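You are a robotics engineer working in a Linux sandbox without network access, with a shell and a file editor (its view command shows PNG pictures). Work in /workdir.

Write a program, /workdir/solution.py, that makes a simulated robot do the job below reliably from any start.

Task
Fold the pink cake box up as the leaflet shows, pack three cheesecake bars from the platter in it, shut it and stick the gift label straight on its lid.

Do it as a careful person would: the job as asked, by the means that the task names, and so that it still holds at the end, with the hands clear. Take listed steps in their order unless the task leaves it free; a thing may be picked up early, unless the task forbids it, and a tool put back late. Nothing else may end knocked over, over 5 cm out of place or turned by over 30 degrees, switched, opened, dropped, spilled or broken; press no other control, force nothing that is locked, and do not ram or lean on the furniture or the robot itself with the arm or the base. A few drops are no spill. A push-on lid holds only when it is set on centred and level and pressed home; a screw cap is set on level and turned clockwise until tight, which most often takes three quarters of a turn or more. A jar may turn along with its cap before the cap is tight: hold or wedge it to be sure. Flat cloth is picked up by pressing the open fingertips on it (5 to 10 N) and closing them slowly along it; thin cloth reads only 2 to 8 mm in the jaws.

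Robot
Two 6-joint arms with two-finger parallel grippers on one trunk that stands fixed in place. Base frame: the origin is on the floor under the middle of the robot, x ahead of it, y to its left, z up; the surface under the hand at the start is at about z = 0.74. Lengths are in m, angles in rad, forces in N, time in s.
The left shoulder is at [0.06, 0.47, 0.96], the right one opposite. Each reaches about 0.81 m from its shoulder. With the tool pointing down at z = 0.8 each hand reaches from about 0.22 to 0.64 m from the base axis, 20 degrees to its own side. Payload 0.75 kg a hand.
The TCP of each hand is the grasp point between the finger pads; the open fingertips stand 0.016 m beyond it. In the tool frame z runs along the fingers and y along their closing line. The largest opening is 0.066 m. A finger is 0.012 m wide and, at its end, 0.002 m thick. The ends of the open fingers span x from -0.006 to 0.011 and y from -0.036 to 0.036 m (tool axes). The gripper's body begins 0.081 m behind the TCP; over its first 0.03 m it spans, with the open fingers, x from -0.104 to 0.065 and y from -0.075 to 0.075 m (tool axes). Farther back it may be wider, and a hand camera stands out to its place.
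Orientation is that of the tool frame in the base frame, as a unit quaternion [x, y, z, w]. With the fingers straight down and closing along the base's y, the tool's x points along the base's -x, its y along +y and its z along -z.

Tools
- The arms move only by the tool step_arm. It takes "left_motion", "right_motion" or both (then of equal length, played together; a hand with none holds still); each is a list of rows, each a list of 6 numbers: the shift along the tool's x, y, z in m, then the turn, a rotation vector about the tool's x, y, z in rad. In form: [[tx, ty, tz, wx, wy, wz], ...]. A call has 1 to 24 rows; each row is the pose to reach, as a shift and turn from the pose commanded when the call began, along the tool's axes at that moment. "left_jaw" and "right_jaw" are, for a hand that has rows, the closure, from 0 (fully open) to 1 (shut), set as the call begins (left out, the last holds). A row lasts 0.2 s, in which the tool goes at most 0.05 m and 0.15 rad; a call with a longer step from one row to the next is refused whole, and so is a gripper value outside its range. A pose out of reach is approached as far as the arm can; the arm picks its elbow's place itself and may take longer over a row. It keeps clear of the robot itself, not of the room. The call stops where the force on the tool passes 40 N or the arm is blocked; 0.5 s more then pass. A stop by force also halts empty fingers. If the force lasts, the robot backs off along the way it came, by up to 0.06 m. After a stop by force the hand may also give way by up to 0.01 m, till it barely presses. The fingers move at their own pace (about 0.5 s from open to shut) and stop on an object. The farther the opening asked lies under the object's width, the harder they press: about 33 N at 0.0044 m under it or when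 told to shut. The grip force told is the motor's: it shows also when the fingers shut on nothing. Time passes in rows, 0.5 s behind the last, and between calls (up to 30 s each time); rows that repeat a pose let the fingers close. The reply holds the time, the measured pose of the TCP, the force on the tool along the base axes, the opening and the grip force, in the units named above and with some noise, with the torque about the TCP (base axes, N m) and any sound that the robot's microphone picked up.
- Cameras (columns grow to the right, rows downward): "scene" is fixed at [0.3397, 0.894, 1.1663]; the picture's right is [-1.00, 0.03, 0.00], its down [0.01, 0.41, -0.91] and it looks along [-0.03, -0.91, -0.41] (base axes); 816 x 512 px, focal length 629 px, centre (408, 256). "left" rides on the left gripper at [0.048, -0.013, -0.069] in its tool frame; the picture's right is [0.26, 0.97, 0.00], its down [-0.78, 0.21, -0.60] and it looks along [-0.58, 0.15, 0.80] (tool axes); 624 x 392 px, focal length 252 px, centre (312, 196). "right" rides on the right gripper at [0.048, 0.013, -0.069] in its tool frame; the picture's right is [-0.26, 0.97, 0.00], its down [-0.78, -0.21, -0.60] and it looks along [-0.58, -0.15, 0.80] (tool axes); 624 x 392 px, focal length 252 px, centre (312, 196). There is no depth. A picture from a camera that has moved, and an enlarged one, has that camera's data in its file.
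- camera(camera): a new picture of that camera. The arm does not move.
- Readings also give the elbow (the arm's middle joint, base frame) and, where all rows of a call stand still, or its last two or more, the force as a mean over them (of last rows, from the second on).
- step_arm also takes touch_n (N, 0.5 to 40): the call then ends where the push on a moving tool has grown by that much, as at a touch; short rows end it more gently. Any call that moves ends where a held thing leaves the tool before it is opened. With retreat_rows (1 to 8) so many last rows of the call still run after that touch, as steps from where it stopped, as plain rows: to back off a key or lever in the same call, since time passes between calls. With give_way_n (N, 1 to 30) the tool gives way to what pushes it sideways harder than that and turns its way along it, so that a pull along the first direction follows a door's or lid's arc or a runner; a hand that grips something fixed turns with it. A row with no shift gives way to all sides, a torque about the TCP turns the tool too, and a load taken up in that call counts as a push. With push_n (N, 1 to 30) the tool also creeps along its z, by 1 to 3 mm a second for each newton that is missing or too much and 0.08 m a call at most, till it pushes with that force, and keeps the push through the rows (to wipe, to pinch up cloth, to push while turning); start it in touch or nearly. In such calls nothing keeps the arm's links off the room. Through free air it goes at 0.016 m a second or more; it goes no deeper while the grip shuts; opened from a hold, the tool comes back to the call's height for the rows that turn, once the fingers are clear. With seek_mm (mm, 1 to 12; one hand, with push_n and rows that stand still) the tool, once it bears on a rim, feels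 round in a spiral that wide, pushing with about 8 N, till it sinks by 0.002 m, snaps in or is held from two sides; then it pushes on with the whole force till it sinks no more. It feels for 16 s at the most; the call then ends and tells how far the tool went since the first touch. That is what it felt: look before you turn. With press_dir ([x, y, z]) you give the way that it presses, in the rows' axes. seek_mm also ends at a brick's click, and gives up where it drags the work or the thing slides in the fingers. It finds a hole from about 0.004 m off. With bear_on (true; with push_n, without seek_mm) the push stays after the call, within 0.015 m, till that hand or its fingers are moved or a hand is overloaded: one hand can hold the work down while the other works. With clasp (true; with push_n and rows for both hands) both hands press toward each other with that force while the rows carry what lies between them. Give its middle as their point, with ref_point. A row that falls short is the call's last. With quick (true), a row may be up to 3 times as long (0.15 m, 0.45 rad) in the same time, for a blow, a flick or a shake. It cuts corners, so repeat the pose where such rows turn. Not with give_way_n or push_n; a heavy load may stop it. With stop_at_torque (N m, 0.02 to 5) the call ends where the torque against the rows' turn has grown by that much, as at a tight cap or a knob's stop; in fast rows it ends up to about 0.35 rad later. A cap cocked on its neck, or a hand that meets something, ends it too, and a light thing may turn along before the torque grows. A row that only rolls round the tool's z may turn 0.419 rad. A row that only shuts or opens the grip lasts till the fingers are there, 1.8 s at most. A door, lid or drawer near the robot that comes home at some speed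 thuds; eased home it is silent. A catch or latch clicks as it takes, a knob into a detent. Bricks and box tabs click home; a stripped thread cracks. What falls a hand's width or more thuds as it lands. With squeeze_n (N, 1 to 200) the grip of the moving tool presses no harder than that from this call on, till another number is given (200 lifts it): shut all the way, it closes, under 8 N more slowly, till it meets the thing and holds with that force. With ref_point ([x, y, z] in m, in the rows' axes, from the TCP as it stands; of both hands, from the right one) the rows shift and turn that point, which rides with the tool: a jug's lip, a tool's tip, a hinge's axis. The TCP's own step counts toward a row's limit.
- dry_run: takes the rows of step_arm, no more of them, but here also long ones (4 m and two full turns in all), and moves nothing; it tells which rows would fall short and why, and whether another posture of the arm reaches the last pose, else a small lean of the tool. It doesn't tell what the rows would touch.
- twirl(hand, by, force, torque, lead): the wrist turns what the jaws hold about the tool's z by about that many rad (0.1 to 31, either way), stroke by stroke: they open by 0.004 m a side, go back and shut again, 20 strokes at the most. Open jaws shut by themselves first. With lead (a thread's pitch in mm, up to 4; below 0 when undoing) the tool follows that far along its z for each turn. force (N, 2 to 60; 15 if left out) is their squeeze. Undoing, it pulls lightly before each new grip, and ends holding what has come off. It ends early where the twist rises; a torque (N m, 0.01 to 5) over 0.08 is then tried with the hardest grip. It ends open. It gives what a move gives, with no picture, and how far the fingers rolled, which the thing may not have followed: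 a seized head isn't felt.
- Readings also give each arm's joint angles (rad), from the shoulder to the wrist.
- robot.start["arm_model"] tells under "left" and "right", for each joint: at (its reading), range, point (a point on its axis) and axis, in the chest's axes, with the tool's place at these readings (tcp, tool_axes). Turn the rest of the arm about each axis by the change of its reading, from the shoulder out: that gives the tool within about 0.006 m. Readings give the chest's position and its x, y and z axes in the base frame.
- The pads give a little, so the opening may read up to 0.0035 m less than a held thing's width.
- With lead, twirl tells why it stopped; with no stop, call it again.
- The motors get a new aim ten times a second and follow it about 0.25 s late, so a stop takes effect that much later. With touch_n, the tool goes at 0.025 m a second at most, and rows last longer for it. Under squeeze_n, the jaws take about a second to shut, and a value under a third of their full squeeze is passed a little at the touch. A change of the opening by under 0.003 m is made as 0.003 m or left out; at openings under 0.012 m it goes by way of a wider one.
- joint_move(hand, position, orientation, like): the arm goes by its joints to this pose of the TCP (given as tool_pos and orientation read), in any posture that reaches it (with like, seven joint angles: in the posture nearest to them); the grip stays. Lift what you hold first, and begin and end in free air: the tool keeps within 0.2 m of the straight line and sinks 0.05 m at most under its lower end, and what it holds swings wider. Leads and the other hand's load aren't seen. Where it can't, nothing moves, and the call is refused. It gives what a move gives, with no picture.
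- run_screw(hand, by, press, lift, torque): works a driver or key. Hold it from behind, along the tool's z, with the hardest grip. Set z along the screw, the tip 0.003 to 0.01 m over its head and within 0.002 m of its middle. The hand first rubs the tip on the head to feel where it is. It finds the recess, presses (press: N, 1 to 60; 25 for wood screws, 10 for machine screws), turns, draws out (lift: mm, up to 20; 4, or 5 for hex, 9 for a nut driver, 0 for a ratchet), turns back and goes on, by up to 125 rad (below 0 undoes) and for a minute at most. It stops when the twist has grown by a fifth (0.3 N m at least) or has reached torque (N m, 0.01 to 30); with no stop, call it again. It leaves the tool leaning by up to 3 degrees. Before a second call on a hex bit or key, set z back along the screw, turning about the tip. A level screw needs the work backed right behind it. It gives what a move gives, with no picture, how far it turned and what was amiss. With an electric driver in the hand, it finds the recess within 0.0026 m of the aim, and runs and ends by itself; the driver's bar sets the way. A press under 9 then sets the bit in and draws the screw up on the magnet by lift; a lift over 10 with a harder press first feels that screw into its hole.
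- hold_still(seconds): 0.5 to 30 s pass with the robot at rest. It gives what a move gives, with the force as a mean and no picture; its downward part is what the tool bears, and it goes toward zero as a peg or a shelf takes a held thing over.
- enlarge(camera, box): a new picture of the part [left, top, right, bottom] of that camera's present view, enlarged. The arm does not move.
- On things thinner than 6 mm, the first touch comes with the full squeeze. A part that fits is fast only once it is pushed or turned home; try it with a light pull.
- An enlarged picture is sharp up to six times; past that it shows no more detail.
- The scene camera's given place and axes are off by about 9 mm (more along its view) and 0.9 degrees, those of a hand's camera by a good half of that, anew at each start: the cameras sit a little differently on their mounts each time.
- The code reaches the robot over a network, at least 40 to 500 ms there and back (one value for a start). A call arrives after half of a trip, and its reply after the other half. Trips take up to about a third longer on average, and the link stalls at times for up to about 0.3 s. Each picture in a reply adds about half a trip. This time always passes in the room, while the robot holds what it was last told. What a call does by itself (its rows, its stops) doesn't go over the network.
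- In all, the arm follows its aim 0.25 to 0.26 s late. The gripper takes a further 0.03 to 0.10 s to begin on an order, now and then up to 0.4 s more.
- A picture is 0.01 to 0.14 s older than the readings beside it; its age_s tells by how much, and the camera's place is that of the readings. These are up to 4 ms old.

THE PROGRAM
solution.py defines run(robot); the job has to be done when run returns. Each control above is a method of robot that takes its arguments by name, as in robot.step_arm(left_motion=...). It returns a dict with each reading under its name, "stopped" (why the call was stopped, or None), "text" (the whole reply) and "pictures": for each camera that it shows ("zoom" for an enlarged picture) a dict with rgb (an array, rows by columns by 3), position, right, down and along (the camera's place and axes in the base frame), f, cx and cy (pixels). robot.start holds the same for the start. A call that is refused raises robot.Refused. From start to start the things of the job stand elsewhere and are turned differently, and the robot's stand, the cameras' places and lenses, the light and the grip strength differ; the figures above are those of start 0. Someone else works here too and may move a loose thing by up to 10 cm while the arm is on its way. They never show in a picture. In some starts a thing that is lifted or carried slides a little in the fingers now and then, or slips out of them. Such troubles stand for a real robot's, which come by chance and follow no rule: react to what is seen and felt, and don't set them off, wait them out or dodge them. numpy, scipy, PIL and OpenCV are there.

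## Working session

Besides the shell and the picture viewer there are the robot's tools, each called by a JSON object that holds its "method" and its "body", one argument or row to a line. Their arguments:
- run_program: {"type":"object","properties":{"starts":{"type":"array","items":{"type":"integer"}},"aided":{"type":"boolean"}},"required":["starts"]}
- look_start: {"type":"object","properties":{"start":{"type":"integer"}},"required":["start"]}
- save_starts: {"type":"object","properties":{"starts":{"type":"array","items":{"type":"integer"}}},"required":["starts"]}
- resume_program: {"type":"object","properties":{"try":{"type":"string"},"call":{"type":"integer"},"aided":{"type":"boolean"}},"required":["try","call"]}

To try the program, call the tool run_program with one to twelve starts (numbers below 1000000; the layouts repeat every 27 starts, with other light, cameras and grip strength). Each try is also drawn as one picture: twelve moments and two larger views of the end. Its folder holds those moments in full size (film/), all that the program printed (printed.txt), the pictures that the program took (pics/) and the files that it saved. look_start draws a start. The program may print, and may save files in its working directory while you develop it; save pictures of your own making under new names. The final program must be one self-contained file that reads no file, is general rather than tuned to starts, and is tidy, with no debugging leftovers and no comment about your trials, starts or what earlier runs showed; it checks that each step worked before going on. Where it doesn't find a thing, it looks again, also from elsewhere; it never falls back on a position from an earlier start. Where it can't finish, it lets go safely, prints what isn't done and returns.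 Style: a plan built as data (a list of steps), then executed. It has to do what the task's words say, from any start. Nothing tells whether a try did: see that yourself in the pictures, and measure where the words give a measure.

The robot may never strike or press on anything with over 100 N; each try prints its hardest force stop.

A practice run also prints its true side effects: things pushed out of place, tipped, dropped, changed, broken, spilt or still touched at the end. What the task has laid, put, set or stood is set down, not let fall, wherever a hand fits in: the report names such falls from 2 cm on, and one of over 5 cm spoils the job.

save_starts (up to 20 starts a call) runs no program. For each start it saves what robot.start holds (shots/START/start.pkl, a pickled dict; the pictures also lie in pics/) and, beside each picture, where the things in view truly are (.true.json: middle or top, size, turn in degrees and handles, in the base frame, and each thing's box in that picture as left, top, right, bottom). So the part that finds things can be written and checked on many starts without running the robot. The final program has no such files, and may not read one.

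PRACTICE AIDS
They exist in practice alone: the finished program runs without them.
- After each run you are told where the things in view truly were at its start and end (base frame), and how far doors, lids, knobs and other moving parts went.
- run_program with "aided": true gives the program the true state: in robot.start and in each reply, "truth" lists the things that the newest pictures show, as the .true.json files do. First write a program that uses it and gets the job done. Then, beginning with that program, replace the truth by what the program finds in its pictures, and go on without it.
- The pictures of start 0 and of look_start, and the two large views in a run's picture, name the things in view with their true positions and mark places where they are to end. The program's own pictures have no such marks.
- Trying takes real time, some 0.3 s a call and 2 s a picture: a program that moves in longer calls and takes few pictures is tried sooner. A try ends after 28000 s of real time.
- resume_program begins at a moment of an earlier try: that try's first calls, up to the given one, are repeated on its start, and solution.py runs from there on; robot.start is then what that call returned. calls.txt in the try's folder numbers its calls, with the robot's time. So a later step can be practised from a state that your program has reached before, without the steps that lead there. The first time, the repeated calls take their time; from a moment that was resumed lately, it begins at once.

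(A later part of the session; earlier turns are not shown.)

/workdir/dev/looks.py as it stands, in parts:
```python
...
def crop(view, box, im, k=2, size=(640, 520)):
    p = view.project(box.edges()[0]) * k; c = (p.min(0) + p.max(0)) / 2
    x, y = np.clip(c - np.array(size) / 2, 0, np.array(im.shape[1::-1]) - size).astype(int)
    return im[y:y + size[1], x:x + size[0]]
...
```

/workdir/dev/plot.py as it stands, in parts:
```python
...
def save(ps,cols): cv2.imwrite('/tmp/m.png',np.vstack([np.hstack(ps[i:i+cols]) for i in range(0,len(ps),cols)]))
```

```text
truly, parts that move: pink cake box left back ear turns from 90 (shut) to 0 (open) degrees: 0 at the start, -61.8 to 142.9 on the way, 89.5 at the end; pink cake box left outer wall turns from 90 (shut) to 0 (open) degrees: -0 at the start, -0.2 to 90.3 on the way, 89.6 at the end; pink cake box left wall top turns from 90 (shut) to 0 (open) degrees: 0 at the start, -2.7 to 88.4 on the way, 87.4 at the end; pink cake box back wall turns from 90 (shut) to 0 (open) degrees: -0 at the start, -0.9 to 158 on the way, 91.2 at the end; pink cake box left lid wing turns from 90 (shut) to 0 (open) degrees: 0 at the start, 0 to 161.1 on the way, 89.1 at the end; pink cake box left inner wall turns from 90 (shut) to 0 (open) degrees: 0 at the start, 0 to 109.7 on the way, 92 at the end; pink cake box lid turns from 90 (shut) to 0 (open) degrees: -0 at the start, -18.8 to 91.5 on the way, 91.1 at the end; pink cake box left front ear turns from 90 (shut) to 0 (open) degrees: -0 at the start, -19.3 to 145.7 on the way, 89.5 at the end
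raise the front wall more: a move fell short: stopped in row 1 (left hand): the force on the tool passed its limit at 43 N (the readings are from after the stop); the commanded pose is now the measured one
The box is folded, packed, shut and labelled.

start 249: the program ran to its end; ended at 2052 s after 1301 calls; force stops 0; side effects: cb label is still touched; picture: runs/107_start249/film.png
truly, at the start (base frame, m): pink cake box middle [0.353, 0.017, 0.741], turned -44.0 degrees; cheesecake bar middle [0.64, 0.398, 0.758], turned -65.0 degrees; pink cake box inside top [0.356, 0.02, 0.743], turned -44.0 degrees; cheesecake bar middle [0.568, 0.367, 0.758], turned -69.0 degrees; cheesecake bar middle [0.496, 0.337, 0.758], turned -64.0 degrees; gift label middle [0.418, -0.374, 0.815], turned -85.0 degrees; pink cake box front wall middle [0.292, -0.046, 0.741], turned to 0.0 degrees (shut 90.0, open 0.0); pink cake box right front ear middle [0.376, -0.126, 0.741], turned to -0.0 degrees (shut 90.0, open 0.0); pink cake box right outer wall middle [0.443, -0.07, 0.741], turned to -0.0 degrees (shut 90.0, open 0.0); pink cake box right wall top middle [0.468, -0.094, 0.741], turned to 0.0 degrees (shut 90.0, open 0.0); pink cake box back wall middle [0.414, 0.08, 0.741], turned to -0.0 degrees (shut 90.0, open 0.0); pink cake box right inner wall middle [0.493, -0.118, 0.741], turned to 0.0 degrees (shut 90.0, open 0.0); pink cake box right back ear middle [0.496, -0.001, 0.741], turned to 0.0 degrees (shut 90.0, open 0.0); pink cake box left front ear middle [0.21, 0.034, 0.741], turned to -0.0 degrees (shut 90.0, open 0.0); pink cake box left outer wall middle [0.263, 0.104, 0.741], turned to -0.0 degrees (shut 90.0, open 0.0); pink cake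 box left wall top middle [0.238, 0.128, 0.741], turned to 0.0 degrees (shut 90.0, open 0.0)
truly, at the end (base frame, m): cheesecake bar middle [0.413, 0.025, 0.755], turned -1.0 degrees; gift label middle [0.254, -0.236, 0.948], turned -88.0 degrees; pink cake box left wall top middle [0.408, 0.112, 0.805], turned to 86.6 degrees (shut 90.0, open 0.0); pink cake box left lid wing middle [0.406, 0.104, 0.788], turned to 89.1 degrees (shut 90.0, open 0.0); pink cake box left outer wall middle [0.408, 0.115, 0.773], turned to 89.6 degrees (shut 90.0, open 0.0); pink cake box right wall top middle [0.407, -0.069, 0.805], turned to 85.9 degrees (shut 90.0, open 0.0); label feeder middle [0.456, -0.371, 0.777], turned -85.0 degrees; pink cake box right lid wing middle [0.405, -0.061, 0.788], turned to 89.5 degrees (shut 90.0, open 0.0); pink cake box right outer wall middle [0.407, -0.072, 0.773], turned to 89.6 degrees (shut 90.0, open 0.0); pink cake box tuck flap middle [0.354, 0.022, 0.789], turned to 96.4 degrees (shut 90.0, open 0.0); pink cake box lid middle [0.409, 0.022, 0.811], turned to 82.3 degrees (shut 90.0, open 0.0); pink cake box front wall middle [0.351, 0.022, 0.773], turned to 89.3 degrees (shut 90.0, open 0.0); platter middle [0.568, 0.367, 0.743], turned -67.0 degrees
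truly, parts that move: pink cake box front wall turns from 90 (shut) to 0 (open) degrees: 0 at the start, 0 to 150.2 on the way, 89.3 at the end; pink cake box right front ear turns from 90 (shut) to 0 (open) degrees: -0 at the start, -35.1 to 147.5 on the way, 89.5 at the end; pink cake box right outer wall turns from 90 (shut) to 0 (open) degrees: -0 at the start, -0.2 to 90.1 on the way, 89.6 at the end; pink cake box right wall top turns from 90 (shut) to 0 (open) degrees: 0 at the start, -3.5 to 87 on the way, 85.9 at the end; pink cake box back wall turns from 90 (shut) to 0 (open) degrees: -0 at the start, -0.4 to 158.4 on the way, 90.9 at the end; pink cake box right inner wall turns from 90 (shut) to 0 (open) degrees: 0 at the start, 0 to 110.5 on the way, 93.4 at the end; pink cake box right back ear turns from 90 (shut) to 0 (open) degrees: 0 at the start, -65.5 to 138.2 on the way, 89.5 at the end; pink cake box left front ear turns from 90 (shut) to 0 (open) degrees: -0 at the start, -35.1 to 148.1 on the way, 89.5 at the end
stick the label on: the label is not over the lid
stick the label on: the label is not in sight
stick the label on: the label is not in sight
stick the label on: the label is not in sight
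stick the label on: the label is not in sight
stick the label on: the label is not in sight
stick the label on: it did not work in 6 tries
Not done: stick the label on

start 251: the program ran to its end; ended at 1974 s after 1197 calls; force stops 0; side effects: none; picture: runs/107_start251/film.png
truly, at the start (base frame, m): pink cake box middle [0.379, -0.01, 0.741], turned -59.0 degrees; cheesecake bar middle [0.658, 0.396, 0.758], turned 118.0 degrees; pink cake box inside top [0.382, -0.008, 0.743], turned -59.0 degrees; cheesecake bar middle [0.516, 0.332, 0.758], turned 117.0 degrees; cheesecake bar middle [0.587, 0.364, 0.758], turned 113.0 degrees; gift label middle [0.535, -0.344, 0.815], turned -87.0 degrees; pink cake box front wall middle [0.304, -0.056, 0.741], turned to 0.0 degrees (shut 90.0, open 0.0); pink cake box right front ear middle [0.365, -0.153, 0.741], turned to -0.0 degrees (shut 90.0, open 0.0); pink cake box right outer wall middle [0.444, -0.117, 0.741], turned to -0.0 degrees (shut 90.0, open 0.0); pink cake box right wall top middle [0.462, -0.147, 0.741], turned to 0.0 degrees (shut 90.0, open 0.0); pink cake box right inner wall middle [0.48, -0.176, 0.741], turned to 0.0 degrees (shut 90.0, open 0.0); pink cake box left front ear middle [0.245, 0.043, 0.741], turned to -0.0 degrees (shut 90.0, open 0.0); pink cake box back wall middle [0.454, 0.036, 0.741], turned to -0.0 degrees (shut 90.0, open 0.0); pink cake box left lid wing middle [0.474, 0.171, 0.741], turned to 0.0 degrees (shut 90.0, open 0.0); pink cake box right back ear middle [0.513, -0.063, 0.741], turned to 0.0 degrees (shut 90.0, open 0.0); pink cake box left outer wall middle [0.314, 0.097, 0.741], turned to -0.0 degrees (shut 90.0, open 0.0)
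truly, at the end (base frame, m): gift label middle [0.411, 0.007, 0.804], turned -89.0 degrees; pink cake box left wall top middle [0.41, 0.112, 0.805], turned to 88.9 degrees (shut 90.0, open 0.0); pink cake box left outer wall middle [0.41, 0.115, 0.773], turned to 89.6 degrees (shut 90.0, open 0.0); pink cake box left lid wing middle [0.411, 0.104, 0.779], turned to 89.0 degrees (shut 90.0, open 0.0); pink cake box right wall top middle [0.41, -0.069, 0.805], turned to 86.3 degrees (shut 90.0, open 0.0); pink cake box left inner wall middle [0.41, 0.108, 0.774], turned to 90.4 degrees (shut 90.0, open 0.0); pink cake box right outer wall middle [0.41, -0.072, 0.773], turned to 89.6 degrees (shut 90.0, open 0.0); pink cake box right lid wing middle [0.411, -0.061, 0.779], turned to 89.0 degrees (shut 90.0, open 0.0); pink cake box right inner wall middle [0.41, -0.065, 0.774], turned to 93.0 degrees (shut 90.0, open 0.0); pink cake box lid middle [0.41, 0.021, 0.803], turned to 91.0 degrees (shut 90.0, open 0.0); pink cake box front wall middle [0.353, 0.021, 0.773], turned to 89.3 degrees (shut 90.0, open 0.0); pink cake box back wall middle [0.466, 0.021, 0.773], turned to 91.1 degrees (shut 90.0, open 0.0); label feeder middle [0.573, -0.342, 0.777], turned -87.0 degrees; platter middle [0.587, 0.364, 0.743], turned 115.0 degrees
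truly, parts that move: pink cake box front wall turns from 90 (shut) to 0 (open) degrees: 0 at the start, 0 to 150.6 on the way, 89.3 at the end; pink cake box right front ear turns from 90 (shut) to 0 (open) degrees: -0 at the start, -36.8 to 147.1 on the way, 89.5 at the end; pink cake box right outer wall turns from 90 (shut) to 0 (open) degrees: -0 at the start, -0.2 to 90.4 on the way, 89.6 at the end; pink cake box right wall top turns from 90 (shut) to 0 (open) degrees: 0 at the start, -4.4 to 87.3 on the way, 86.3 at the end; pink cake box right inner wall turns from 90 (shut) to 0 (open) degrees: 0 at the start, 0 to 110.1 on the way, 93 at the end; pink cake box left front ear turns from 90 (shut) to 0 (open) degrees: -0 at the start, -36.8 to 143.4 on the way, 89.5 at the end; pink cake box back wall turns from 90 (shut) to 0 (open) degrees: -0 at the start, -1.5 to 153.9 on the way, 91.1 at the end; pink cake box left lid wing turns from 90 (shut) to 0 (open) degrees: 0 at the start, -0.6 to 163 on the way, 89 at the end
The box is folded, packed, shut and labelled.

start 253: the program ran to its end; ended at 2098 s after 1283 calls; force stops 0; side effects: none; picture: runs/107_start253/film.png
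truly, at the start (base frame, m): pink cake box middle [0.451, -0.049, 0.741], turned 138.0 degrees; cheesecake bar middle [0.457, 0.436, 0.758], turned 138.0 degrees; pink cake box inside top [0.448, -0.052, 0.743], turned 138.0 degrees; cheesecake bar middle [0.347, 0.325, 0.758], turned 137.0 degrees; cheesecake bar middle [0.402, 0.381, 0.758], turned 133.0 degrees; gift label middle [0.288, -0.389, 0.815], turned -75.0 degrees; pink cake box right back ear middle [0.307, -0.037, 0.741], turned to 0.0 degrees (shut 90.0, open 0.0); pink cake box back wall middle [0.392, -0.115, 0.741], turned to -0.0 degrees (shut 90.0, open 0.0); pink cake box right lid wing middle [0.255, -0.109, 0.741], turned to 0.0 degrees (shut 90.0, open 0.0); pink cake box lid middle [0.334, -0.179, 0.741], turned to -0.0 degrees (shut 90.0, open 0.0); pink cake box right outer wall middle [0.358, 0.034, 0.741], turned to -0.0 degrees (shut 90.0, open 0.0); pink cake box right wall top middle [0.332, 0.058, 0.741], turned to 0.0 degrees (shut 90.0, open 0.0); pink cake box right inner wall middle [0.306, 0.081, 0.741], turned to 0.0 degrees (shut 90.0, open 0.0); pink cake box tuck flap middle [0.278, -0.24, 0.741], turned to -0.0 degrees (shut 90.0, open 0.0); pink cake box left back ear middle [0.478, -0.19, 0.741], turned to 0.0 degrees (shut 90.0, open 0.0); pink cake box left lid wing middle [0.412, -0.249, 0.741], turned to 0.0 degrees (shut 90.0, open 0.0)
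truly, at the end (base frame, m): gift label middle [0.405, 0.006, 0.804], turned -90.0 degrees; label feeder middle [0.325, -0.379, 0.777], turned -75.0 degrees; pink cake box left wall top middle [0.408, 0.114, 0.805], turned to 86.4 degrees (shut 90.0, open 0.0); pink cake box left outer wall middle [0.408, 0.118, 0.773], turned to 89.6 degrees (shut 90.0, open 0.0); pink cake box left lid wing middle [0.409, 0.107, 0.779], turned to 89.1 degrees (shut 90.0, open 0.0); pink cake box left inner wall middle [0.408, 0.111, 0.774], turned to 92.9 degrees (shut 90.0, open 0.0); pink cake box right wall top middle [0.402, -0.066, 0.804], turned to 92.8 degrees (shut 90.0, open 0.0); platter middle [0.402, 0.381, 0.743], turned 135.0 degrees; pink cake box right outer wall middle [0.402, -0.069, 0.773], turned to 89.6 degrees (shut 90.0, open 0.0); pink cake box right lid wing middle [0.403, -0.057, 0.779], turned to 91.2 degrees (shut 90.0, open 0.0); pink cake box right inner wall middle [0.402, -0.062, 0.773], turned to 86.6 degrees (shut 90.0, open 0.0); pink cake box lid middle [0.405, 0.024, 0.802], turned to 91.1 degrees (shut 90.0, open 0.0); pink cake box front wall middle [0.348, 0.026, 0.773], turned to 89.2 degrees (shut 90.0, open 0.0)
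truly, parts that move: pink cake box right back ear turns from 90 (shut) to 0 (open) degrees: 0 at the start, -70.3 to 139.3 on the way, 89.5 at the end; pink cake box back wall turns from 90 (shut) to 0 (open) degrees: -0 at the start, -1.8 to 159.9 on the way, 91.2 at the end; pink cake box right lid wing turns from 90 (shut) to 0 (open) degrees: 0 at the start, 0 to 163.2 on the way, 91.2 at the end; pink cake box lid turns from 90 (shut) to 0 (open) degrees: -0 at the start, -10 to 91.5 on the way, 91.1 at the end; pink cake box right outer wall turns from 90 (shut) to 0 (open) degrees: -0 at the start, -0.2 to 90.4 on the way, 89.6 at the end; pink cake box right wall top turns from 90 (shut) to 0 (open) degrees: 0 at the start, -3.1 to 94.9 on the way, 92.8 at the end; pink cake box right inner wall turns from 90 (shut) to 0 (open) degrees: 0 at the start, -0.1 to 109.7 on the way, 86.6 at the end; pink cake box tuck flap turns from 90 (shut) to 0 (open) degrees: -0 at the start, -0.7 to 139.1 on the way, 88.5 at the end
The box is folded, packed, shut and labelled.

start 255: the program ran to its end; ended at 2284 s after 1304 calls; force stops 0; side effects: none; picture: runs/107_start255/film.png
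truly, at the start (base frame, m): pink cake box middle [0.359, 0.03, 0.741], turned -119.0 degrees; cheesecake bar middle [0.355, 0.311, 0.758], turned 13.0 degrees; pink cake box inside top [0.362, 0.028, 0.743], turned -119.0 degrees; cheesecake bar middle [0.341, 0.388, 0.758], turned 8.0 degrees; cheesecake bar middle [0.327, 0.465, 0.758], turned 12.0 degrees; gift label middle [0.554, -0.308, 0.815], turned -93.0 degrees; pink cake box right outer wall middle [0.299, -0.08, 0.741], turned to -0.0 degrees (shut 90.0, open 0.0); pink cake box right back ear middle [0.38, -0.113, 0.741], turned to 0.0 degrees (shut 90.0, open 0.0); pink cake box right wall top middle [0.282, -0.111, 0.741], turned to 0.0 degrees (shut 90.0, open 0.0); pink cake box back wall middle [0.436, -0.013, 0.741], turned to -0.0 degrees (shut 90.0, open 0.0); pink cake box right inner wall middle [0.265, -0.141, 0.741], turned to 0.0 degrees (shut 90.0, open 0.0); pink cake box right front ear middle [0.228, -0.03, 0.741], turned to -0.0 degrees (shut 90.0, open 0.0); pink cake box front wall middle [0.282, 0.072, 0.741], turned to 0.0 degrees (shut 90.0, open 0.0); pink cake box right lid wing middle [0.461, -0.147, 0.741], turned to 0.0 degrees (shut 90.0, open 0.0); pink cake box lid middle [0.512, -0.054, 0.741], turned to -0.0 degrees (shut 90.0, open 0.0); pink cake box left back ear middle [0.49, 0.089, 0.741], turned to 0.0 degrees (shut 90.0, open 0.0)
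truly, at the end (base frame, m): gift label middle [0.411, 0.001, 0.804], turned -91.0 degrees; pink cake box left wall top middle [0.412, 0.115, 0.805], turned to 86.7 degrees (shut 90.0, open 0.0); platter middle [0.341, 0.388, 0.743], turned 10.0 degrees; pink cake box right wall top middle [0.407, -0.065, 0.805], turned to 86.2 degrees (shut 90.0, open 0.0); pink cake box left outer wall middle [0.412, 0.118, 0.773], turned to 89.6 degrees (shut 90.0, open 0.0); pink cake box left lid wing middle [0.413, 0.107, 0.779], turned to 89.1 degrees (shut 90.0, open 0.0); pink cake box left inner wall middle [0.412, 0.111, 0.774], turned to 92.7 degrees (shut 90.0, open 0.0); pink cake box right outer wall middle [0.406, -0.069, 0.773], turned to 89.6 degrees (shut 90.0, open 0.0); pink cake box right inner wall middle [0.407, -0.061, 0.774], turned to 93.1 degrees (shut 90.0, open 0.0); pink cake box lid middle [0.41, 0.025, 0.802], turned to 91.2 degrees (shut 90.0, open 0.0); pink cake box front wall middle [0.353, 0.027, 0.773], turned to 89.3 degrees (shut 90.0, open 0.0); pink cake box back wall middle [0.465, 0.023, 0.773], turned to 91.1 degrees (shut 90.0, open 0.0); label feeder middle [0.592, -0.31, 0.777], turned -93.0 degrees
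truly, parts that move: pink cake box right outer wall turns from 90 (shut) to 0 (open) degrees: -0 at the start, -0.2 to 90.3 on the way, 89.6 at the end; pink cake box right back ear turns from 90 (shut) to 0 (open) degrees: 0 at the start, -66.9 to 141.1 on the way, 89.5 at the end; pink cake box right wall top turns from 90 (shut) to 0 (open) degrees: 0 at the start, -4 to 87.7 on the way, 86.2 at the end; pink cake box back wall turns from 90 (shut) to 0 (open) degrees: -0 at the start, -1.2 to 158.9 on the way, 91.1 at the end; pink cake box right inner wall turns from 90 (shut) to 0 (open) degrees: 0 at the start, 0 to 110.7 on the way, 93.1 at the end; pink cake box right front ear turns from 90 (shut) to 0 (open) degrees: -0 at the start, -44.8 to 147.2 on the way, 89.5 at the end; pink cake box front wall turns from 90 (shut) to 0 (open) degrees: 0 at the start, 0 to 152.7 on the way, 89.3 at the end; pink cake box right lid wing turns from 90 (shut) to 0 (open) degrees: 0 at the start, -0.6 to 163.8 on the way, 91.3 at the end
The box is folded, packed, shut and labelled.

start 257: the program ran to its end; ended at 2515 s after 1295 calls; force stops 0; side effects: none; picture: runs/107_start257/film.png
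truly, at the start (base frame, m): pink cake box middle [0.345, 0.1, 0.741], turned -68.0 degrees; cheesecake bar middle [0.573, 0.365, 0.758], turned 88.0 degrees; pink cake box inside top [0.349, 0.102, 0.743], turned -68.0 degrees; cheesecake bar middle [0.651, 0.365, 0.758], turned 93.0 degrees; cheesecake bar middle [0.495, 0.364, 0.758], turned 92.0 degrees; gift label middle [0.356, -0.281, 0.815], turned -120.0 degrees; pink cake box right front ear middle [0.309, -0.039, 0.741], turned to -0.0 degrees (shut 90.0, open 0.0); pink cake box front wall middle [0.264, 0.067, 0.741], turned to 0.0 degrees (shut 90.0, open 0.0); pink cake box right outer wall middle [0.393, -0.016, 0.741], turned to -0.0 degrees (shut 90.0, open 0.0); pink cake box right wall top middle [0.406, -0.048, 0.741], turned to 0.0 degrees (shut 90.0, open 0.0); pink cake box right inner wall middle [0.419, -0.079, 0.741], turned to 0.0 degrees (shut 90.0, open 0.0); pink cake box left front ear middle [0.221, 0.173, 0.741], turned to -0.0 degrees (shut 90.0, open 0.0); pink cake box right back ear middle [0.469, 0.027, 0.741], turned to 0.0 degrees (shut 90.0, open 0.0); pink cake box back wall middle [0.427, 0.134, 0.741], turned to -0.0 degrees (shut 90.0, open 0.0); pink cake box left outer wall middle [0.297, 0.216, 0.741], turned to -0.0 degrees (shut 90.0, open 0.0); pink cake box left wall top middle [0.284, 0.248, 0.741], turned to 0.0 degrees (shut 90.0, open 0.0)
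truly, at the end (base frame, m): gift label middle [0.411, 0.005, 0.804], turned -85.0 degrees; label feeder middle [0.389, -0.299, 0.777], turned -120.0 degrees; pink cake box left wall top middle [0.405, 0.111, 0.805], turned to 85.9 degrees (shut 90.0, open 0.0); pink cake box left outer wall middle [0.405, 0.114, 0.773], turned to 89.6 degrees (shut 90.0, open 0.0); pink cake box left lid wing middle [0.407, 0.103, 0.779], turned to 89.1 degrees (shut 90.0, open 0.0); pink cake box left inner wall middle [0.406, 0.107, 0.774], turned to 93.4 degrees (shut 90.0, open 0.0); pink cake box right wall top middle [0.414, -0.069, 0.805], turned to 86.8 degrees (shut 90.0, open 0.0); pink cake box right outer wall middle [0.415, -0.073, 0.773], turned to 89.6 degrees (shut 90.0, open 0.0); pink cake box right lid wing middle [0.415, -0.061, 0.779], turned to 90.2 degrees (shut 90.0, open 0.0); pink cake box right inner wall middle [0.414, -0.065, 0.774], turned to 92.5 degrees (shut 90.0, open 0.0); pink cake box lid middle [0.41, 0.021, 0.802], turned to 91.1 degrees (shut 90.0, open 0.0); pink cake box front wall middle [0.353, 0.018, 0.773], turned to 89.2 degrees (shut 90.0, open 0.0); platter middle [0.573, 0.365, 0.743], turned 90.0 degrees
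truly, parts that move: pink cake box right front ear turns from 90 (shut) to 0 (open) degrees: -0 at the start, -42.6 to 145.8 on the way, 89.5 at the end; pink cake box front wall turns from 90 (shut) to 0 (open) degrees: 0 at the start, 0 to 152.1 on the way, 89.2 at the end; pink cake box right outer wall turns from 90 (shut) to 0 (open) degrees: -0 at the start, -0.2 to 90.1 on the way, 89.6 at the end; pink cake box right wall top turns from 90 (shut) to 0 (open) degrees: 0 at the start, -3.3 to 88.3 on the way, 86.8 at the end; pink cake box right inner wall turns from 90 (shut) to 0 (open) degrees: 0 at the start, 0 to 110.7 on the way, 92.5 at the end; pink cake box left front ear turns from 90 (shut) to 0 (open) degrees: -0 at the start, -42.6 to 146.9 on the way, 89.5 at the end; pink cake box right back ear turns from 90 (shut) to 0 (open) degrees: 0 at the start, -61.8 to 130.9 on the way, 89.5 at the end; pink cake box back wall turns from 90 (shut) to 0 (open) degrees: -0 at the start, -0.5 to 157.5 on the way, 91.1 at the end
The box is folded, packed, shut and labelled.

start 260: the program ran to its end; ended at 2165 s after 1320 calls; force stops 0; side effects: none; picture: runs/107_start260/film.png
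truly, at the start (base frame, m): pink cake box middle [0.294, -0.084, 0.741], turned -82.0 degrees; cheesecake bar middle [0.31, 0.438, 0.758], turned 34.0 degrees; pink cake box inside top [0.298, -0.084, 0.743], turned -82.0 degrees; cheesecake bar middle [0.393, 0.307, 0.758], turned 35.0 degrees; cheesecake bar middle [0.352, 0.373, 0.758], turned 30.0 degrees; gift label middle [0.459, -0.411, 0.815], turned -94.0 degrees; platter middle [0.352, 0.373, 0.743], turned 32.0 degrees; pink cake box back wall middle [0.382, -0.073, 0.741], turned to -0.0 degrees (shut 90.0, open 0.0); pink cake box left back ear middle [0.365, 0.041, 0.741], turned to 0.0 degrees (shut 90.0, open 0.0); pink cake box left outer wall middle [0.278, 0.04, 0.741], turned to -0.0 degrees (shut 90.0, open 0.0); pink cake box lid middle [0.467, -0.061, 0.741], turned to -0.0 degrees (shut 90.0, open 0.0); pink cake box left lid wing middle [0.454, 0.043, 0.741], turned to 0.0 degrees (shut 90.0, open 0.0); pink cake box right back ear middle [0.396, -0.187, 0.741], turned to 0.0 degrees (shut 90.0, open 0.0); pink cake box left wall top middle [0.273, 0.074, 0.741], turned to 0.0 degrees (shut 90.0, open 0.0); pink cake box front wall middle [0.208, -0.096, 0.741], turned to 0.0 degrees (shut 90.0, open 0.0); pink cake box right outer wall middle [0.311, -0.208, 0.741], turned to -0.0 degrees (shut 90.0, open 0.0)
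truly, at the end (base frame, m): gift label middle [0.406, 0.007, 0.804], turned -89.0 degrees; pink cake box left wall top middle [0.403, 0.115, 0.805], turned to 88.0 degrees (shut 90.0, open 0.0); platter middle [0.352, 0.373, 0.743], turned 32.0 degrees; pink cake box left outer wall middle [0.403, 0.118, 0.773], turned to 89.6 degrees (shut 90.0, open 0.0); pink cake box left lid wing middle [0.404, 0.107, 0.779], turned to 89.1 degrees (shut 90.0, open 0.0); pink cake box left inner wall middle [0.403, 0.111, 0.774], turned to 91.4 degrees (shut 90.0, open 0.0); pink cake box right wall top middle [0.404, -0.066, 0.805], turned to 86.9 degrees (shut 90.0, open 0.0); pink cake box right outer wall middle [0.404, -0.069, 0.773], turned to 89.6 degrees (shut 90.0, open 0.0); pink cake box right lid wing middle [0.405, -0.058, 0.779], turned to 89.2 degrees (shut 90.0, open 0.0); pink cake box right inner wall middle [0.404, -0.062, 0.774], turned to 92.4 degrees (shut 90.0, open 0.0); pink cake box lid middle [0.404, 0.025, 0.802], turned to 91.1 degrees (shut 90.0, open 0.0); pink cake box front wall middle [0.347, 0.024, 0.773], turned to 89.2 degrees (shut 90.0, open 0.0); label feeder middle [0.497, -0.414, 0.777], turned -94.0 degrees; pink cake box back wall middle [0.459, 0.025, 0.773], turned to 91.2 degrees (shut 90.0, open 0.0)
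truly, parts that move: pink cake box back wall turns from 90 (shut) to 0 (open) degrees: -0 at the start, -0.7 to 153.9 on the way, 91.2 at the end; pink cake box left back ear turns from 90 (shut) to 0 (open) degrees: 0 at the start, -48.8 to 142.9 on the way, 89.5 at the end; pink cake box left outer wall turns from 90 (shut) to 0 (open) degrees: -0 at the start, -0.1 to 90.4 on the way, 89.6 at the end; pink cake box lid turns from 90 (shut) to 0 (open) degrees: -0 at the start, -14.4 to 91.5 on the way, 91.1 at the end; pink cake box left lid wing turns from 90 (shut) to 0 (open) degrees: 0 at the start, 0 to 162.1 on the way, 89.1 at the end; pink cake box right back ear turns from 90 (shut) to 0 (open) degrees: 0 at the start, -50.2 to 141.4 on the way, 89.5 at the end; pink cake box left wall top turns from 90 (shut) to 0 (open) degrees: 0 at the start, -2.9 to 88.3 on the way, 88 at the end; pink cake box front wall turns from 90 (shut) to 0 (open) degrees: 0 at the start, 0 to 151.2 on the way, 89.2 at the end
The box is folded, packed, shut and labelled.

start 262: the program ran to its end; ended at 2655 s after 1315 calls; force stops 0; side effects: none; picture: runs/107_start262/film.png
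truly, at the start (base frame, m): pink cake box middle [0.257, -0.03, 0.741], turned -100.0 degrees; cheesecake bar middle [0.427, 0.327, 0.758], turned -80.0 degrees; pink cake box inside top [0.261, -0.031, 0.743], turned -100.0 degrees; cheesecake bar middle [0.35, 0.316, 0.758], turned -84.0 degrees; cheesecake bar middle [0.273, 0.305, 0.758], turned -79.0 degrees; gift label middle [0.342, -0.4, 0.815], turned -118.0 degrees; pink cake box back wall middle [0.343, -0.046, 0.741], turned to -0.0 degrees (shut 90.0, open 0.0); platter middle [0.35, 0.316, 0.743], turned -82.0 degrees; pink cake box lid middle [0.428, -0.062, 0.741], turned to -0.0 degrees (shut 90.0, open 0.0); pink cake box right back ear middle [0.321, -0.159, 0.741], turned to 0.0 degrees (shut 90.0, open 0.0); pink cake box left back ear middle [0.363, 0.067, 0.741], turned to 0.0 degrees (shut 90.0, open 0.0); pink cake box right lid wing middle [0.41, -0.165, 0.741], turned to 0.0 degrees (shut 90.0, open 0.0); pink cake box left lid wing middle [0.448, 0.042, 0.741], turned to 0.0 degrees (shut 90.0, open 0.0); pink cake box right outer wall middle [0.234, -0.153, 0.741], turned to -0.0 degrees (shut 90.0, open 0.0); pink cake box left inner wall middle [0.292, 0.161, 0.741], turned to 0.0 degrees (shut 90.0, open 0.0); pink cake box left outer wall middle [0.279, 0.093, 0.741], turned to -0.0 degrees (shut 90.0, open 0.0)
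truly, at the end (base frame, m): gift label middle [0.408, 0.006, 0.804], turned -89.0 degrees; pink cake box left wall top middle [0.41, 0.114, 0.805], turned to 86.7 degrees (shut 90.0, open 0.0); platter middle [0.35, 0.316, 0.743], turned -82.0 degrees; pink cake box left outer wall middle [0.41, 0.118, 0.773], turned to 89.6 degrees (shut 90.0, open 0.0); pink cake box left lid wing middle [0.411, 0.106, 0.779], turned to 89.1 degrees (shut 90.0, open 0.0); label feeder middle [0.375, -0.417, 0.777], turned -118.0 degrees; pink cake box left inner wall middle [0.41, 0.11, 0.774], turned to 92.6 degrees (shut 90.0, open 0.0); pink cake box right wall top middle [0.406, -0.066, 0.805], turned to 87.5 degrees (shut 90.0, open 0.0); pink cake box right outer wall middle [0.406, -0.069, 0.773], turned to 89.6 degrees (shut 90.0, open 0.0); pink cake box lid middle [0.408, 0.024, 0.802], turned to 91.1 degrees (shut 90.0, open 0.0); pink cake box right lid wing middle [0.407, -0.058, 0.779], turned to 89.0 degrees (shut 90.0, open 0.0); pink cake box right inner wall middle [0.406, -0.062, 0.774], turned to 91.8 degrees (shut 90.0, open 0.0); pink cake box front wall middle [0.351, 0.025, 0.773], turned to 89.3 degrees (shut 90.0, open 0.0)
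truly, parts that move: pink cake box back wall turns from 90 (shut) to 0 (open) degrees: -0 at the start, -0.4 to 158.1 on the way, 91.1 at the end; pink cake box lid turns from 90 (shut) to 0 (open) degrees: -0 at the start, -12 to 91.5 on the way, 91.1 at the end; pink cake box right back ear turns from 90 (shut) to 0 (open) degrees: 0 at the start, -64.7 to 139.6 on the way, 89.5 at the end; pink cake box left back ear turns from 90 (shut) to 0 (open) degrees: 0 at the start, -62.6 to 141.8 on the way, 89.5 at the end; pink cake box right lid wing turns from 90 (shut) to 0 (open) degrees: 0 at the start, 0 to 159.3 on the way, 89 at the end; pink cake box left lid wing turns from 90 (shut) to 0 (open) degrees: 0 at the start, -0.6 to 162 on the way, 89.1 at the end; pink cake box right outer wall turns from 90 (shut) to 0 (open) degrees: -0 at the start, -0.2 to 90.1 on the way, 89.6 at the end; pink cake box left inner wall turns from 90 (shut) to 0 (open) degrees: 0 at the start, 0 to 110 on the way, 92.6 at the end
The box is folded, packed, shut and labelled.

start 265: the program ran to its end; ended at 2393 s after 1219 calls; force stops 0; side effects: none; picture: runs/107_start265/film.png
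truly, at the start (base frame, m): pink cake box middle [0.262, 0.084, 0.741], turned -88.0 degrees; cheesecake bar middle [0.491, 0.385, 0.758], turned 24.0 degrees; pink cake box inside top [0.266, 0.085, 0.743], turned -88.0 degrees; cheesecake bar middle [0.436, 0.53, 0.758], turned 23.0 degrees; cheesecake bar middle [0.463, 0.457, 0.758], turned 19.0 degrees; gift label middle [0.341, -0.366, 0.815], turned -64.0 degrees; pink cake box right outer wall middle [0.266, -0.041, 0.741], turned to -0.0 degrees (shut 90.0, open 0.0); pink cake box right back ear middle [0.352, -0.028, 0.741], turned to 0.0 degrees (shut 90.0, open 0.0); pink cake box right wall top middle [0.267, -0.075, 0.741], turned to 0.0 degrees (shut 90.0, open 0.0); pink cake box back wall middle [0.35, 0.087, 0.741], turned to -0.0 degrees (shut 90.0, open 0.0); pink cake box right inner wall middle [0.268, -0.11, 0.741], turned to 0.0 degrees (shut 90.0, open 0.0); pink cake box right front ear middle [0.179, -0.033, 0.741], turned to -0.0 degrees (shut 90.0, open 0.0); pink cake box front wall middle [0.174, 0.082, 0.741], turned to 0.0 degrees (shut 90.0, open 0.0); pink cake box right lid wing middle [0.44, -0.016, 0.741], turned to 0.0 degrees (shut 90.0, open 0.0); pink cake box lid middle [0.436, 0.089, 0.741], turned to -0.0 degrees (shut 90.0, open 0.0); pink cake box left inner wall middle [0.256, 0.278, 0.741], turned to 0.0 degrees (shut 90.0, open 0.0)
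truly, at the end (base frame, m): gift label middle [0.414, 0.004, 0.804], turned -89.0 degrees; label feeder middle [0.375, -0.349, 0.777], turned -64.0 degrees; pink cake box left wall top middle [0.411, 0.111, 0.805], turned to 86.6 degrees (shut 90.0, open 0.0); pink cake box left outer wall middle [0.411, 0.114, 0.773], turned to 89.6 degrees (shut 90.0, open 0.0); pink cake box right wall top middle [0.413, -0.069, 0.805], turned to 86.5 degrees (shut 90.0, open 0.0); pink cake box left lid wing middle [0.412, 0.103, 0.779], turned to 89.1 degrees (shut 90.0, open 0.0); pink cake box left inner wall middle [0.411, 0.107, 0.774], turned to 92.8 degrees (shut 90.0, open 0.0); pink cake box right outer wall middle [0.413, -0.073, 0.773], turned to 89.6 degrees (shut 90.0, open 0.0); pink cake box right lid wing middle [0.413, -0.061, 0.779], turned to 90.5 degrees (shut 90.0, open 0.0); pink cake box right inner wall middle [0.412, -0.066, 0.774], turned to 92.8 degrees (shut 90.0, open 0.0); pink cake box lid middle [0.412, 0.021, 0.802], turned to 91.0 degrees (shut 90.0, open 0.0); pink cake box front wall middle [0.355, 0.02, 0.773], turned to 89.3 degrees (shut 90.0, open 0.0); platter middle [0.463, 0.457, 0.743], turned 21.0 degrees
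truly, parts that move: pink cake box right outer wall turns from 90 (shut) to 0 (open) degrees: -0 at the start, -0.2 to 90.2 on the way, 89.6 at the end; pink cake box right back ear turns from 90 (shut) to 0 (open) degrees: 0 at the start, -63.9 to 140 on the way, 89.5 at the end; pink cake box right wall top turns from 90 (shut) to 0 (open) degrees: 0 at the start, -3.2 to 87.3 on the way, 86.5 at the end; pink cake box back wall turns from 90 (shut) to 0 (open) degrees: -0 at the start, -0.6 to 157.9 on the way, 91.1 at the end; pink cake box right inner wall turns from 90 (shut) to 0 (open) degrees: 0 at the start, 0 to 110 on the way, 92.8 at the end; pink cake box right front ear turns from 90 (shut) to 0 (open) degrees: -0 at the start, -37.5 to 146.2 on the way, 89.5 at the end; pink cake box front wall turns from 90 (shut) to 0 (open) degrees: 0 at the start, 0 to 150.8 on the way, 89.3 at the end; pink cake box right lid wing turns from 90 (shut) to 0 (open) degrees: 0 at the start, -0.6 to 163.1 on the way, 90.5 at the end
The box is folded, packed, shut and labelled.

start 266: the program ran to its end; ended at 2088 s after 1250 calls; force stops 0; side effects: none; picture: runs/107_start266/film.png
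truly, at the start (base frame, m): pink cake box middle [0.335, -0.078, 0.741], turned -91.0 degrees; cheesecake bar middle [0.305, 0.434, 0.758], turned -174.0 degrees; pink cake box inside top [0.339, -0.078, 0.743], turned -91.0 degrees; cheesecake bar middle [0.314, 0.278, 0.758], turned -175.0 degrees; cheesecake bar middle [0.31, 0.356, 0.758], turned -179.0 degrees; gift label middle [0.533, -0.32, 0.815], turned -78.0 degrees; pink cake box left inner wall middle [0.338, 0.116, 0.741], turned to 0.0 degrees (shut 90.0, open 0.0); platter middle [0.31, 0.356, 0.743], turned -177.0 degrees; pink cake box left wall top middle [0.338, 0.082, 0.741], turned to 0.0 degrees (shut 90.0, open 0.0); pink cake box back wall middle [0.423, -0.079, 0.741], turned to -0.0 degrees (shut 90.0, open 0.0); pink cake box left outer wall middle [0.337, 0.047, 0.741], turned to -0.0 degrees (shut 90.0, open 0.0); pink cake box front wall middle [0.247, -0.076, 0.741], turned to 0.0 degrees (shut 90.0, open 0.0); pink cake box left back ear middle [0.424, 0.036, 0.741], turned to 0.0 degrees (shut 90.0, open 0.0); pink cake box left front ear middle [0.25, 0.039, 0.741], turned to -0.0 degrees (shut 90.0, open 0.0); pink cake box right outer wall middle [0.333, -0.203, 0.741], turned to -0.0 degrees (shut 90.0, open 0.0); pink cake box right back ear middle [0.42, -0.194, 0.741], turned to 0.0 degrees (shut 90.0, open 0.0)
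truly, at the end (base frame, m): gift label middle [0.422, -0.007, 0.804], turned -89.0 degrees; pink cake box left wall top middle [0.416, 0.104, 0.805], turned to 88.9 degrees (shut 90.0, open 0.0); platter middle [0.31, 0.356, 0.743], turned -177.0 degrees; pink cake box left outer wall middle [0.415, 0.107, 0.773], turned to 89.6 degrees (shut 90.0, open 0.0); pink cake box right wall top middle [0.418, -0.076, 0.805], turned to 85.9 degrees (shut 90.0, open 0.0); pink cake box left lid wing middle [0.417, 0.096, 0.779], turned to 89.1 degrees (shut 90.0, open 0.0); pink cake box left inner wall middle [0.416, 0.1, 0.774], turned to 90.5 degrees (shut 90.0, open 0.0); pink cake box right outer wall middle [0.418, -0.08, 0.773], turned to 89.6 degrees (shut 90.0, open 0.0); pink cake box right lid wing middle [0.418, -0.068, 0.779], turned to 90.1 degrees (shut 90.0, open 0.0); pink cake box right inner wall middle [0.418, -0.073, 0.774], turned to 93.4 degrees (shut 90.0, open 0.0); pink cake box lid middle [0.417, 0.014, 0.803], turned to 90.9 degrees (shut 90.0, open 0.0); pink cake box front wall middle [0.36, 0.013, 0.773], turned to 89.3 degrees (shut 90.0, open 0.0); label feeder middle [0.571, -0.312, 0.777], turned -78.0 degrees; pink cake box back wall middle [0.473, 0.015, 0.773], turned to 91.1 degrees (shut 90.0, open 0.0)
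truly, parts that move: pink cake box left inner wall turns from 90 (shut) to 0 (open) degrees: 0 at the start, 0 to 110.2 on the way, 90.5 at the end; pink cake box left wall top turns from 90 (shut) to 0 (open) degrees: 0 at the start, -2.7 to 89.3 on the way, 88.9 at the end; pink cake box back wall turns from 90 (shut) to 0 (open) degrees: -0 at the start, -0.4 to 157.3 on the way, 91.1 at the end; pink cake box left outer wall turns from 90 (shut) to 0 (open) degrees: -0 at the start, -0.1 to 90.4 on the way, 89.6 at the end; pink cake box front wall turns from 90 (shut) to 0 (open) degrees: 0 at the start, 0 to 149.9 on the way, 89.3 at the end; pink cake box left back ear turns from 90 (shut) to 0 (open) degrees: 0 at the start, -60.1 to 141.1 on the way, 89.5 at the end; pink cake box left front ear turns from 90 (shut) to 0 (open) degrees: -0 at the start, -15.7 to 147.8 on the way, 89.5 at the end; pink cake box right outer wall turns from 90 (shut) to 0 (open) degrees: -0 at the start, -0.2 to 90.4 on the way, 89.6 at the end
The box is folded, packed, shut and labelled.
```

```bash
cd /workdir; cmp solution.py runs/107_start249/solution.py && echo same; python3 - <<'E'
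from PIL import Image, ImageDraw
S=[244,245,247,249,251,253,255,257,260,262,265,266]
M=Image.new('RGB',(4*400,3*250))
for i,s in enumerate(S):
    im=Image.open(f'runs/107_start{s}/film.png').convert('RGB').crop((960,400,1280,600)).resize((400,250))
    ImageDraw.Draw(im).text((340,4),str(s),fill=(255,255,0)); M.paste(im,(i%4*400,i//4*250))
M.save('/tmp/m.png')
E
```

```text
same
```

View /tmp/m.png

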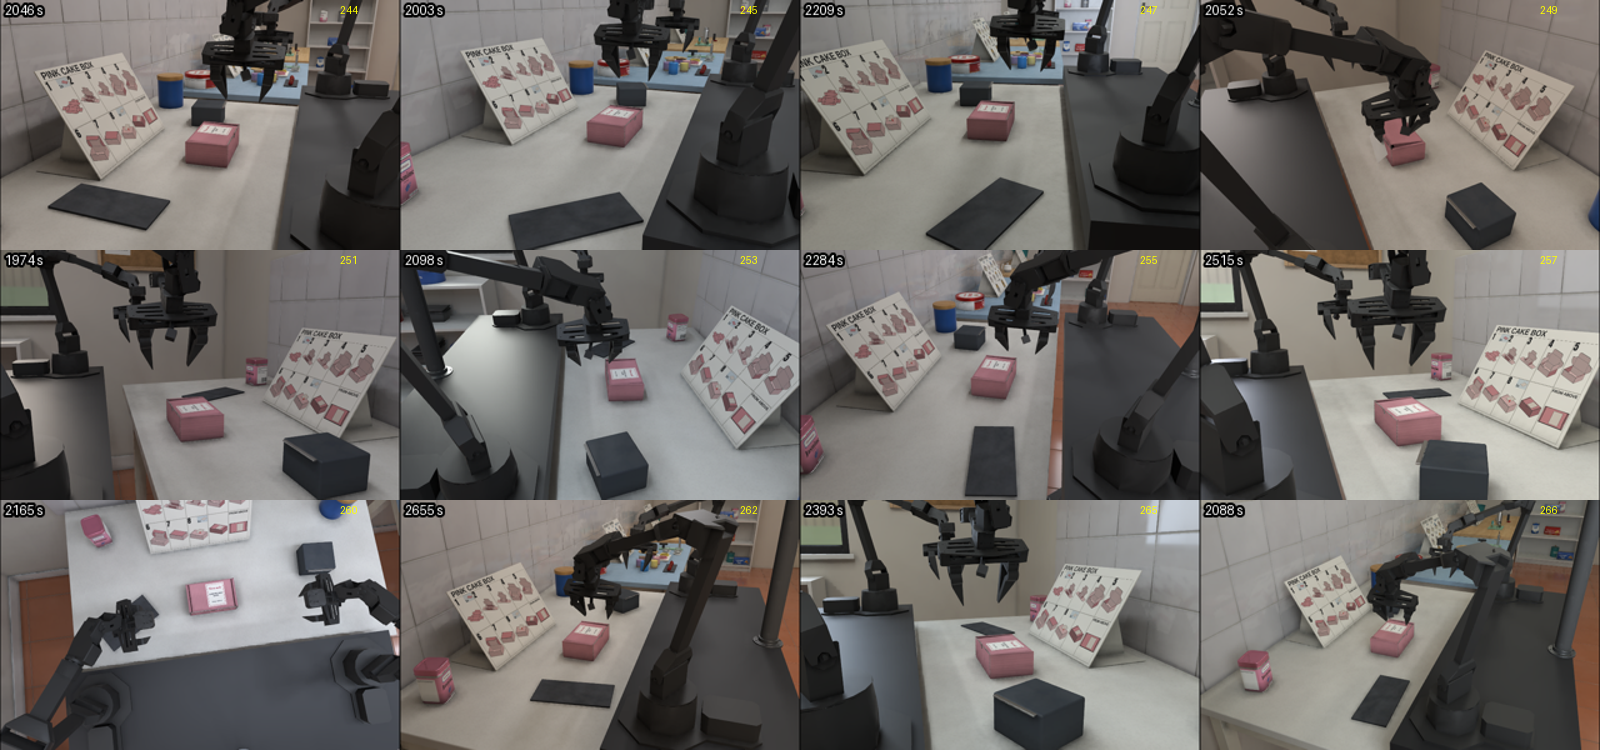

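View /workdir/runs/107_start249/film.png

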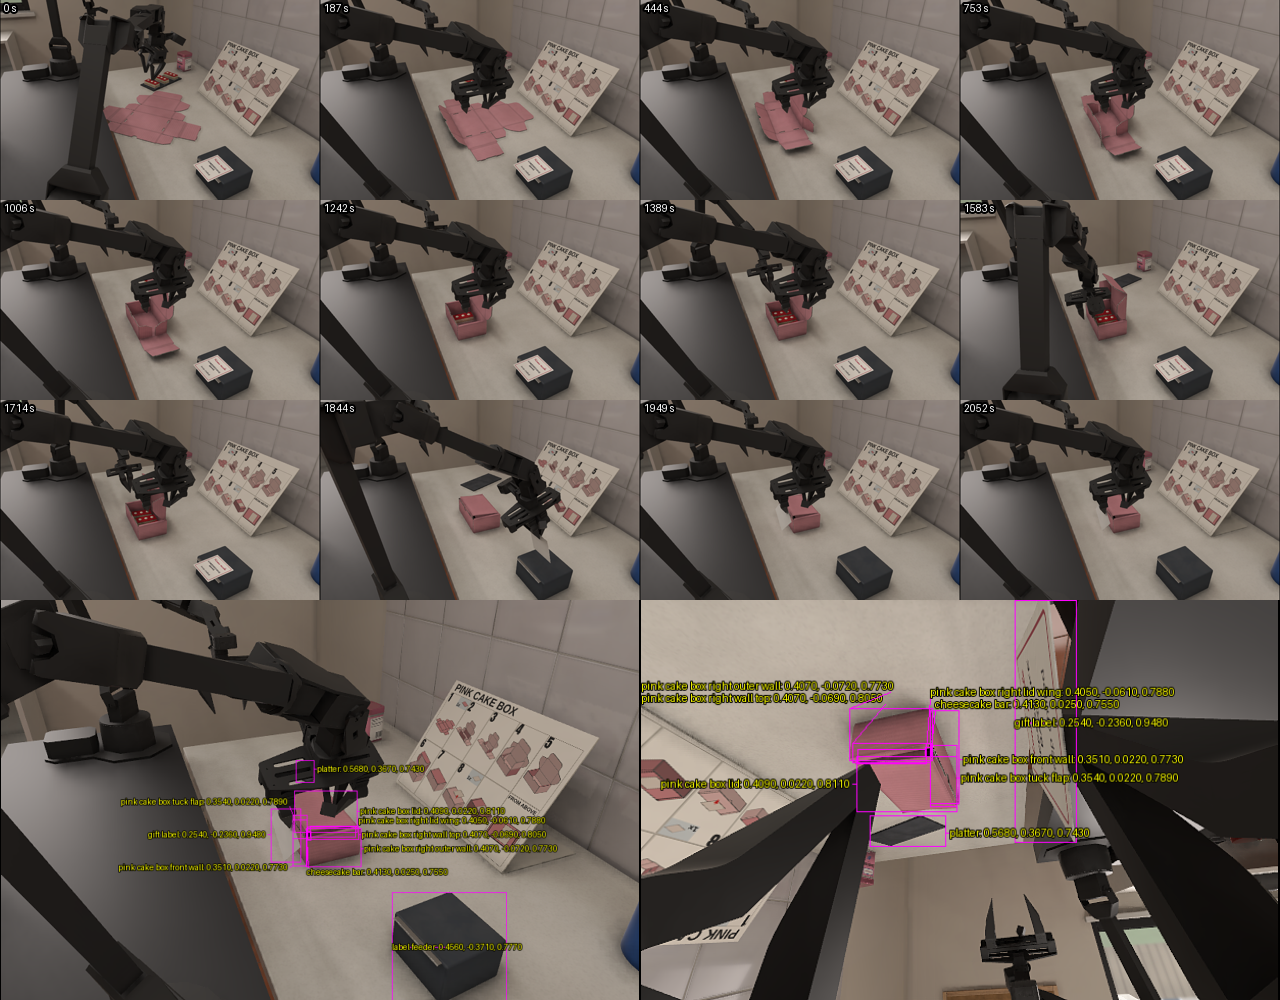

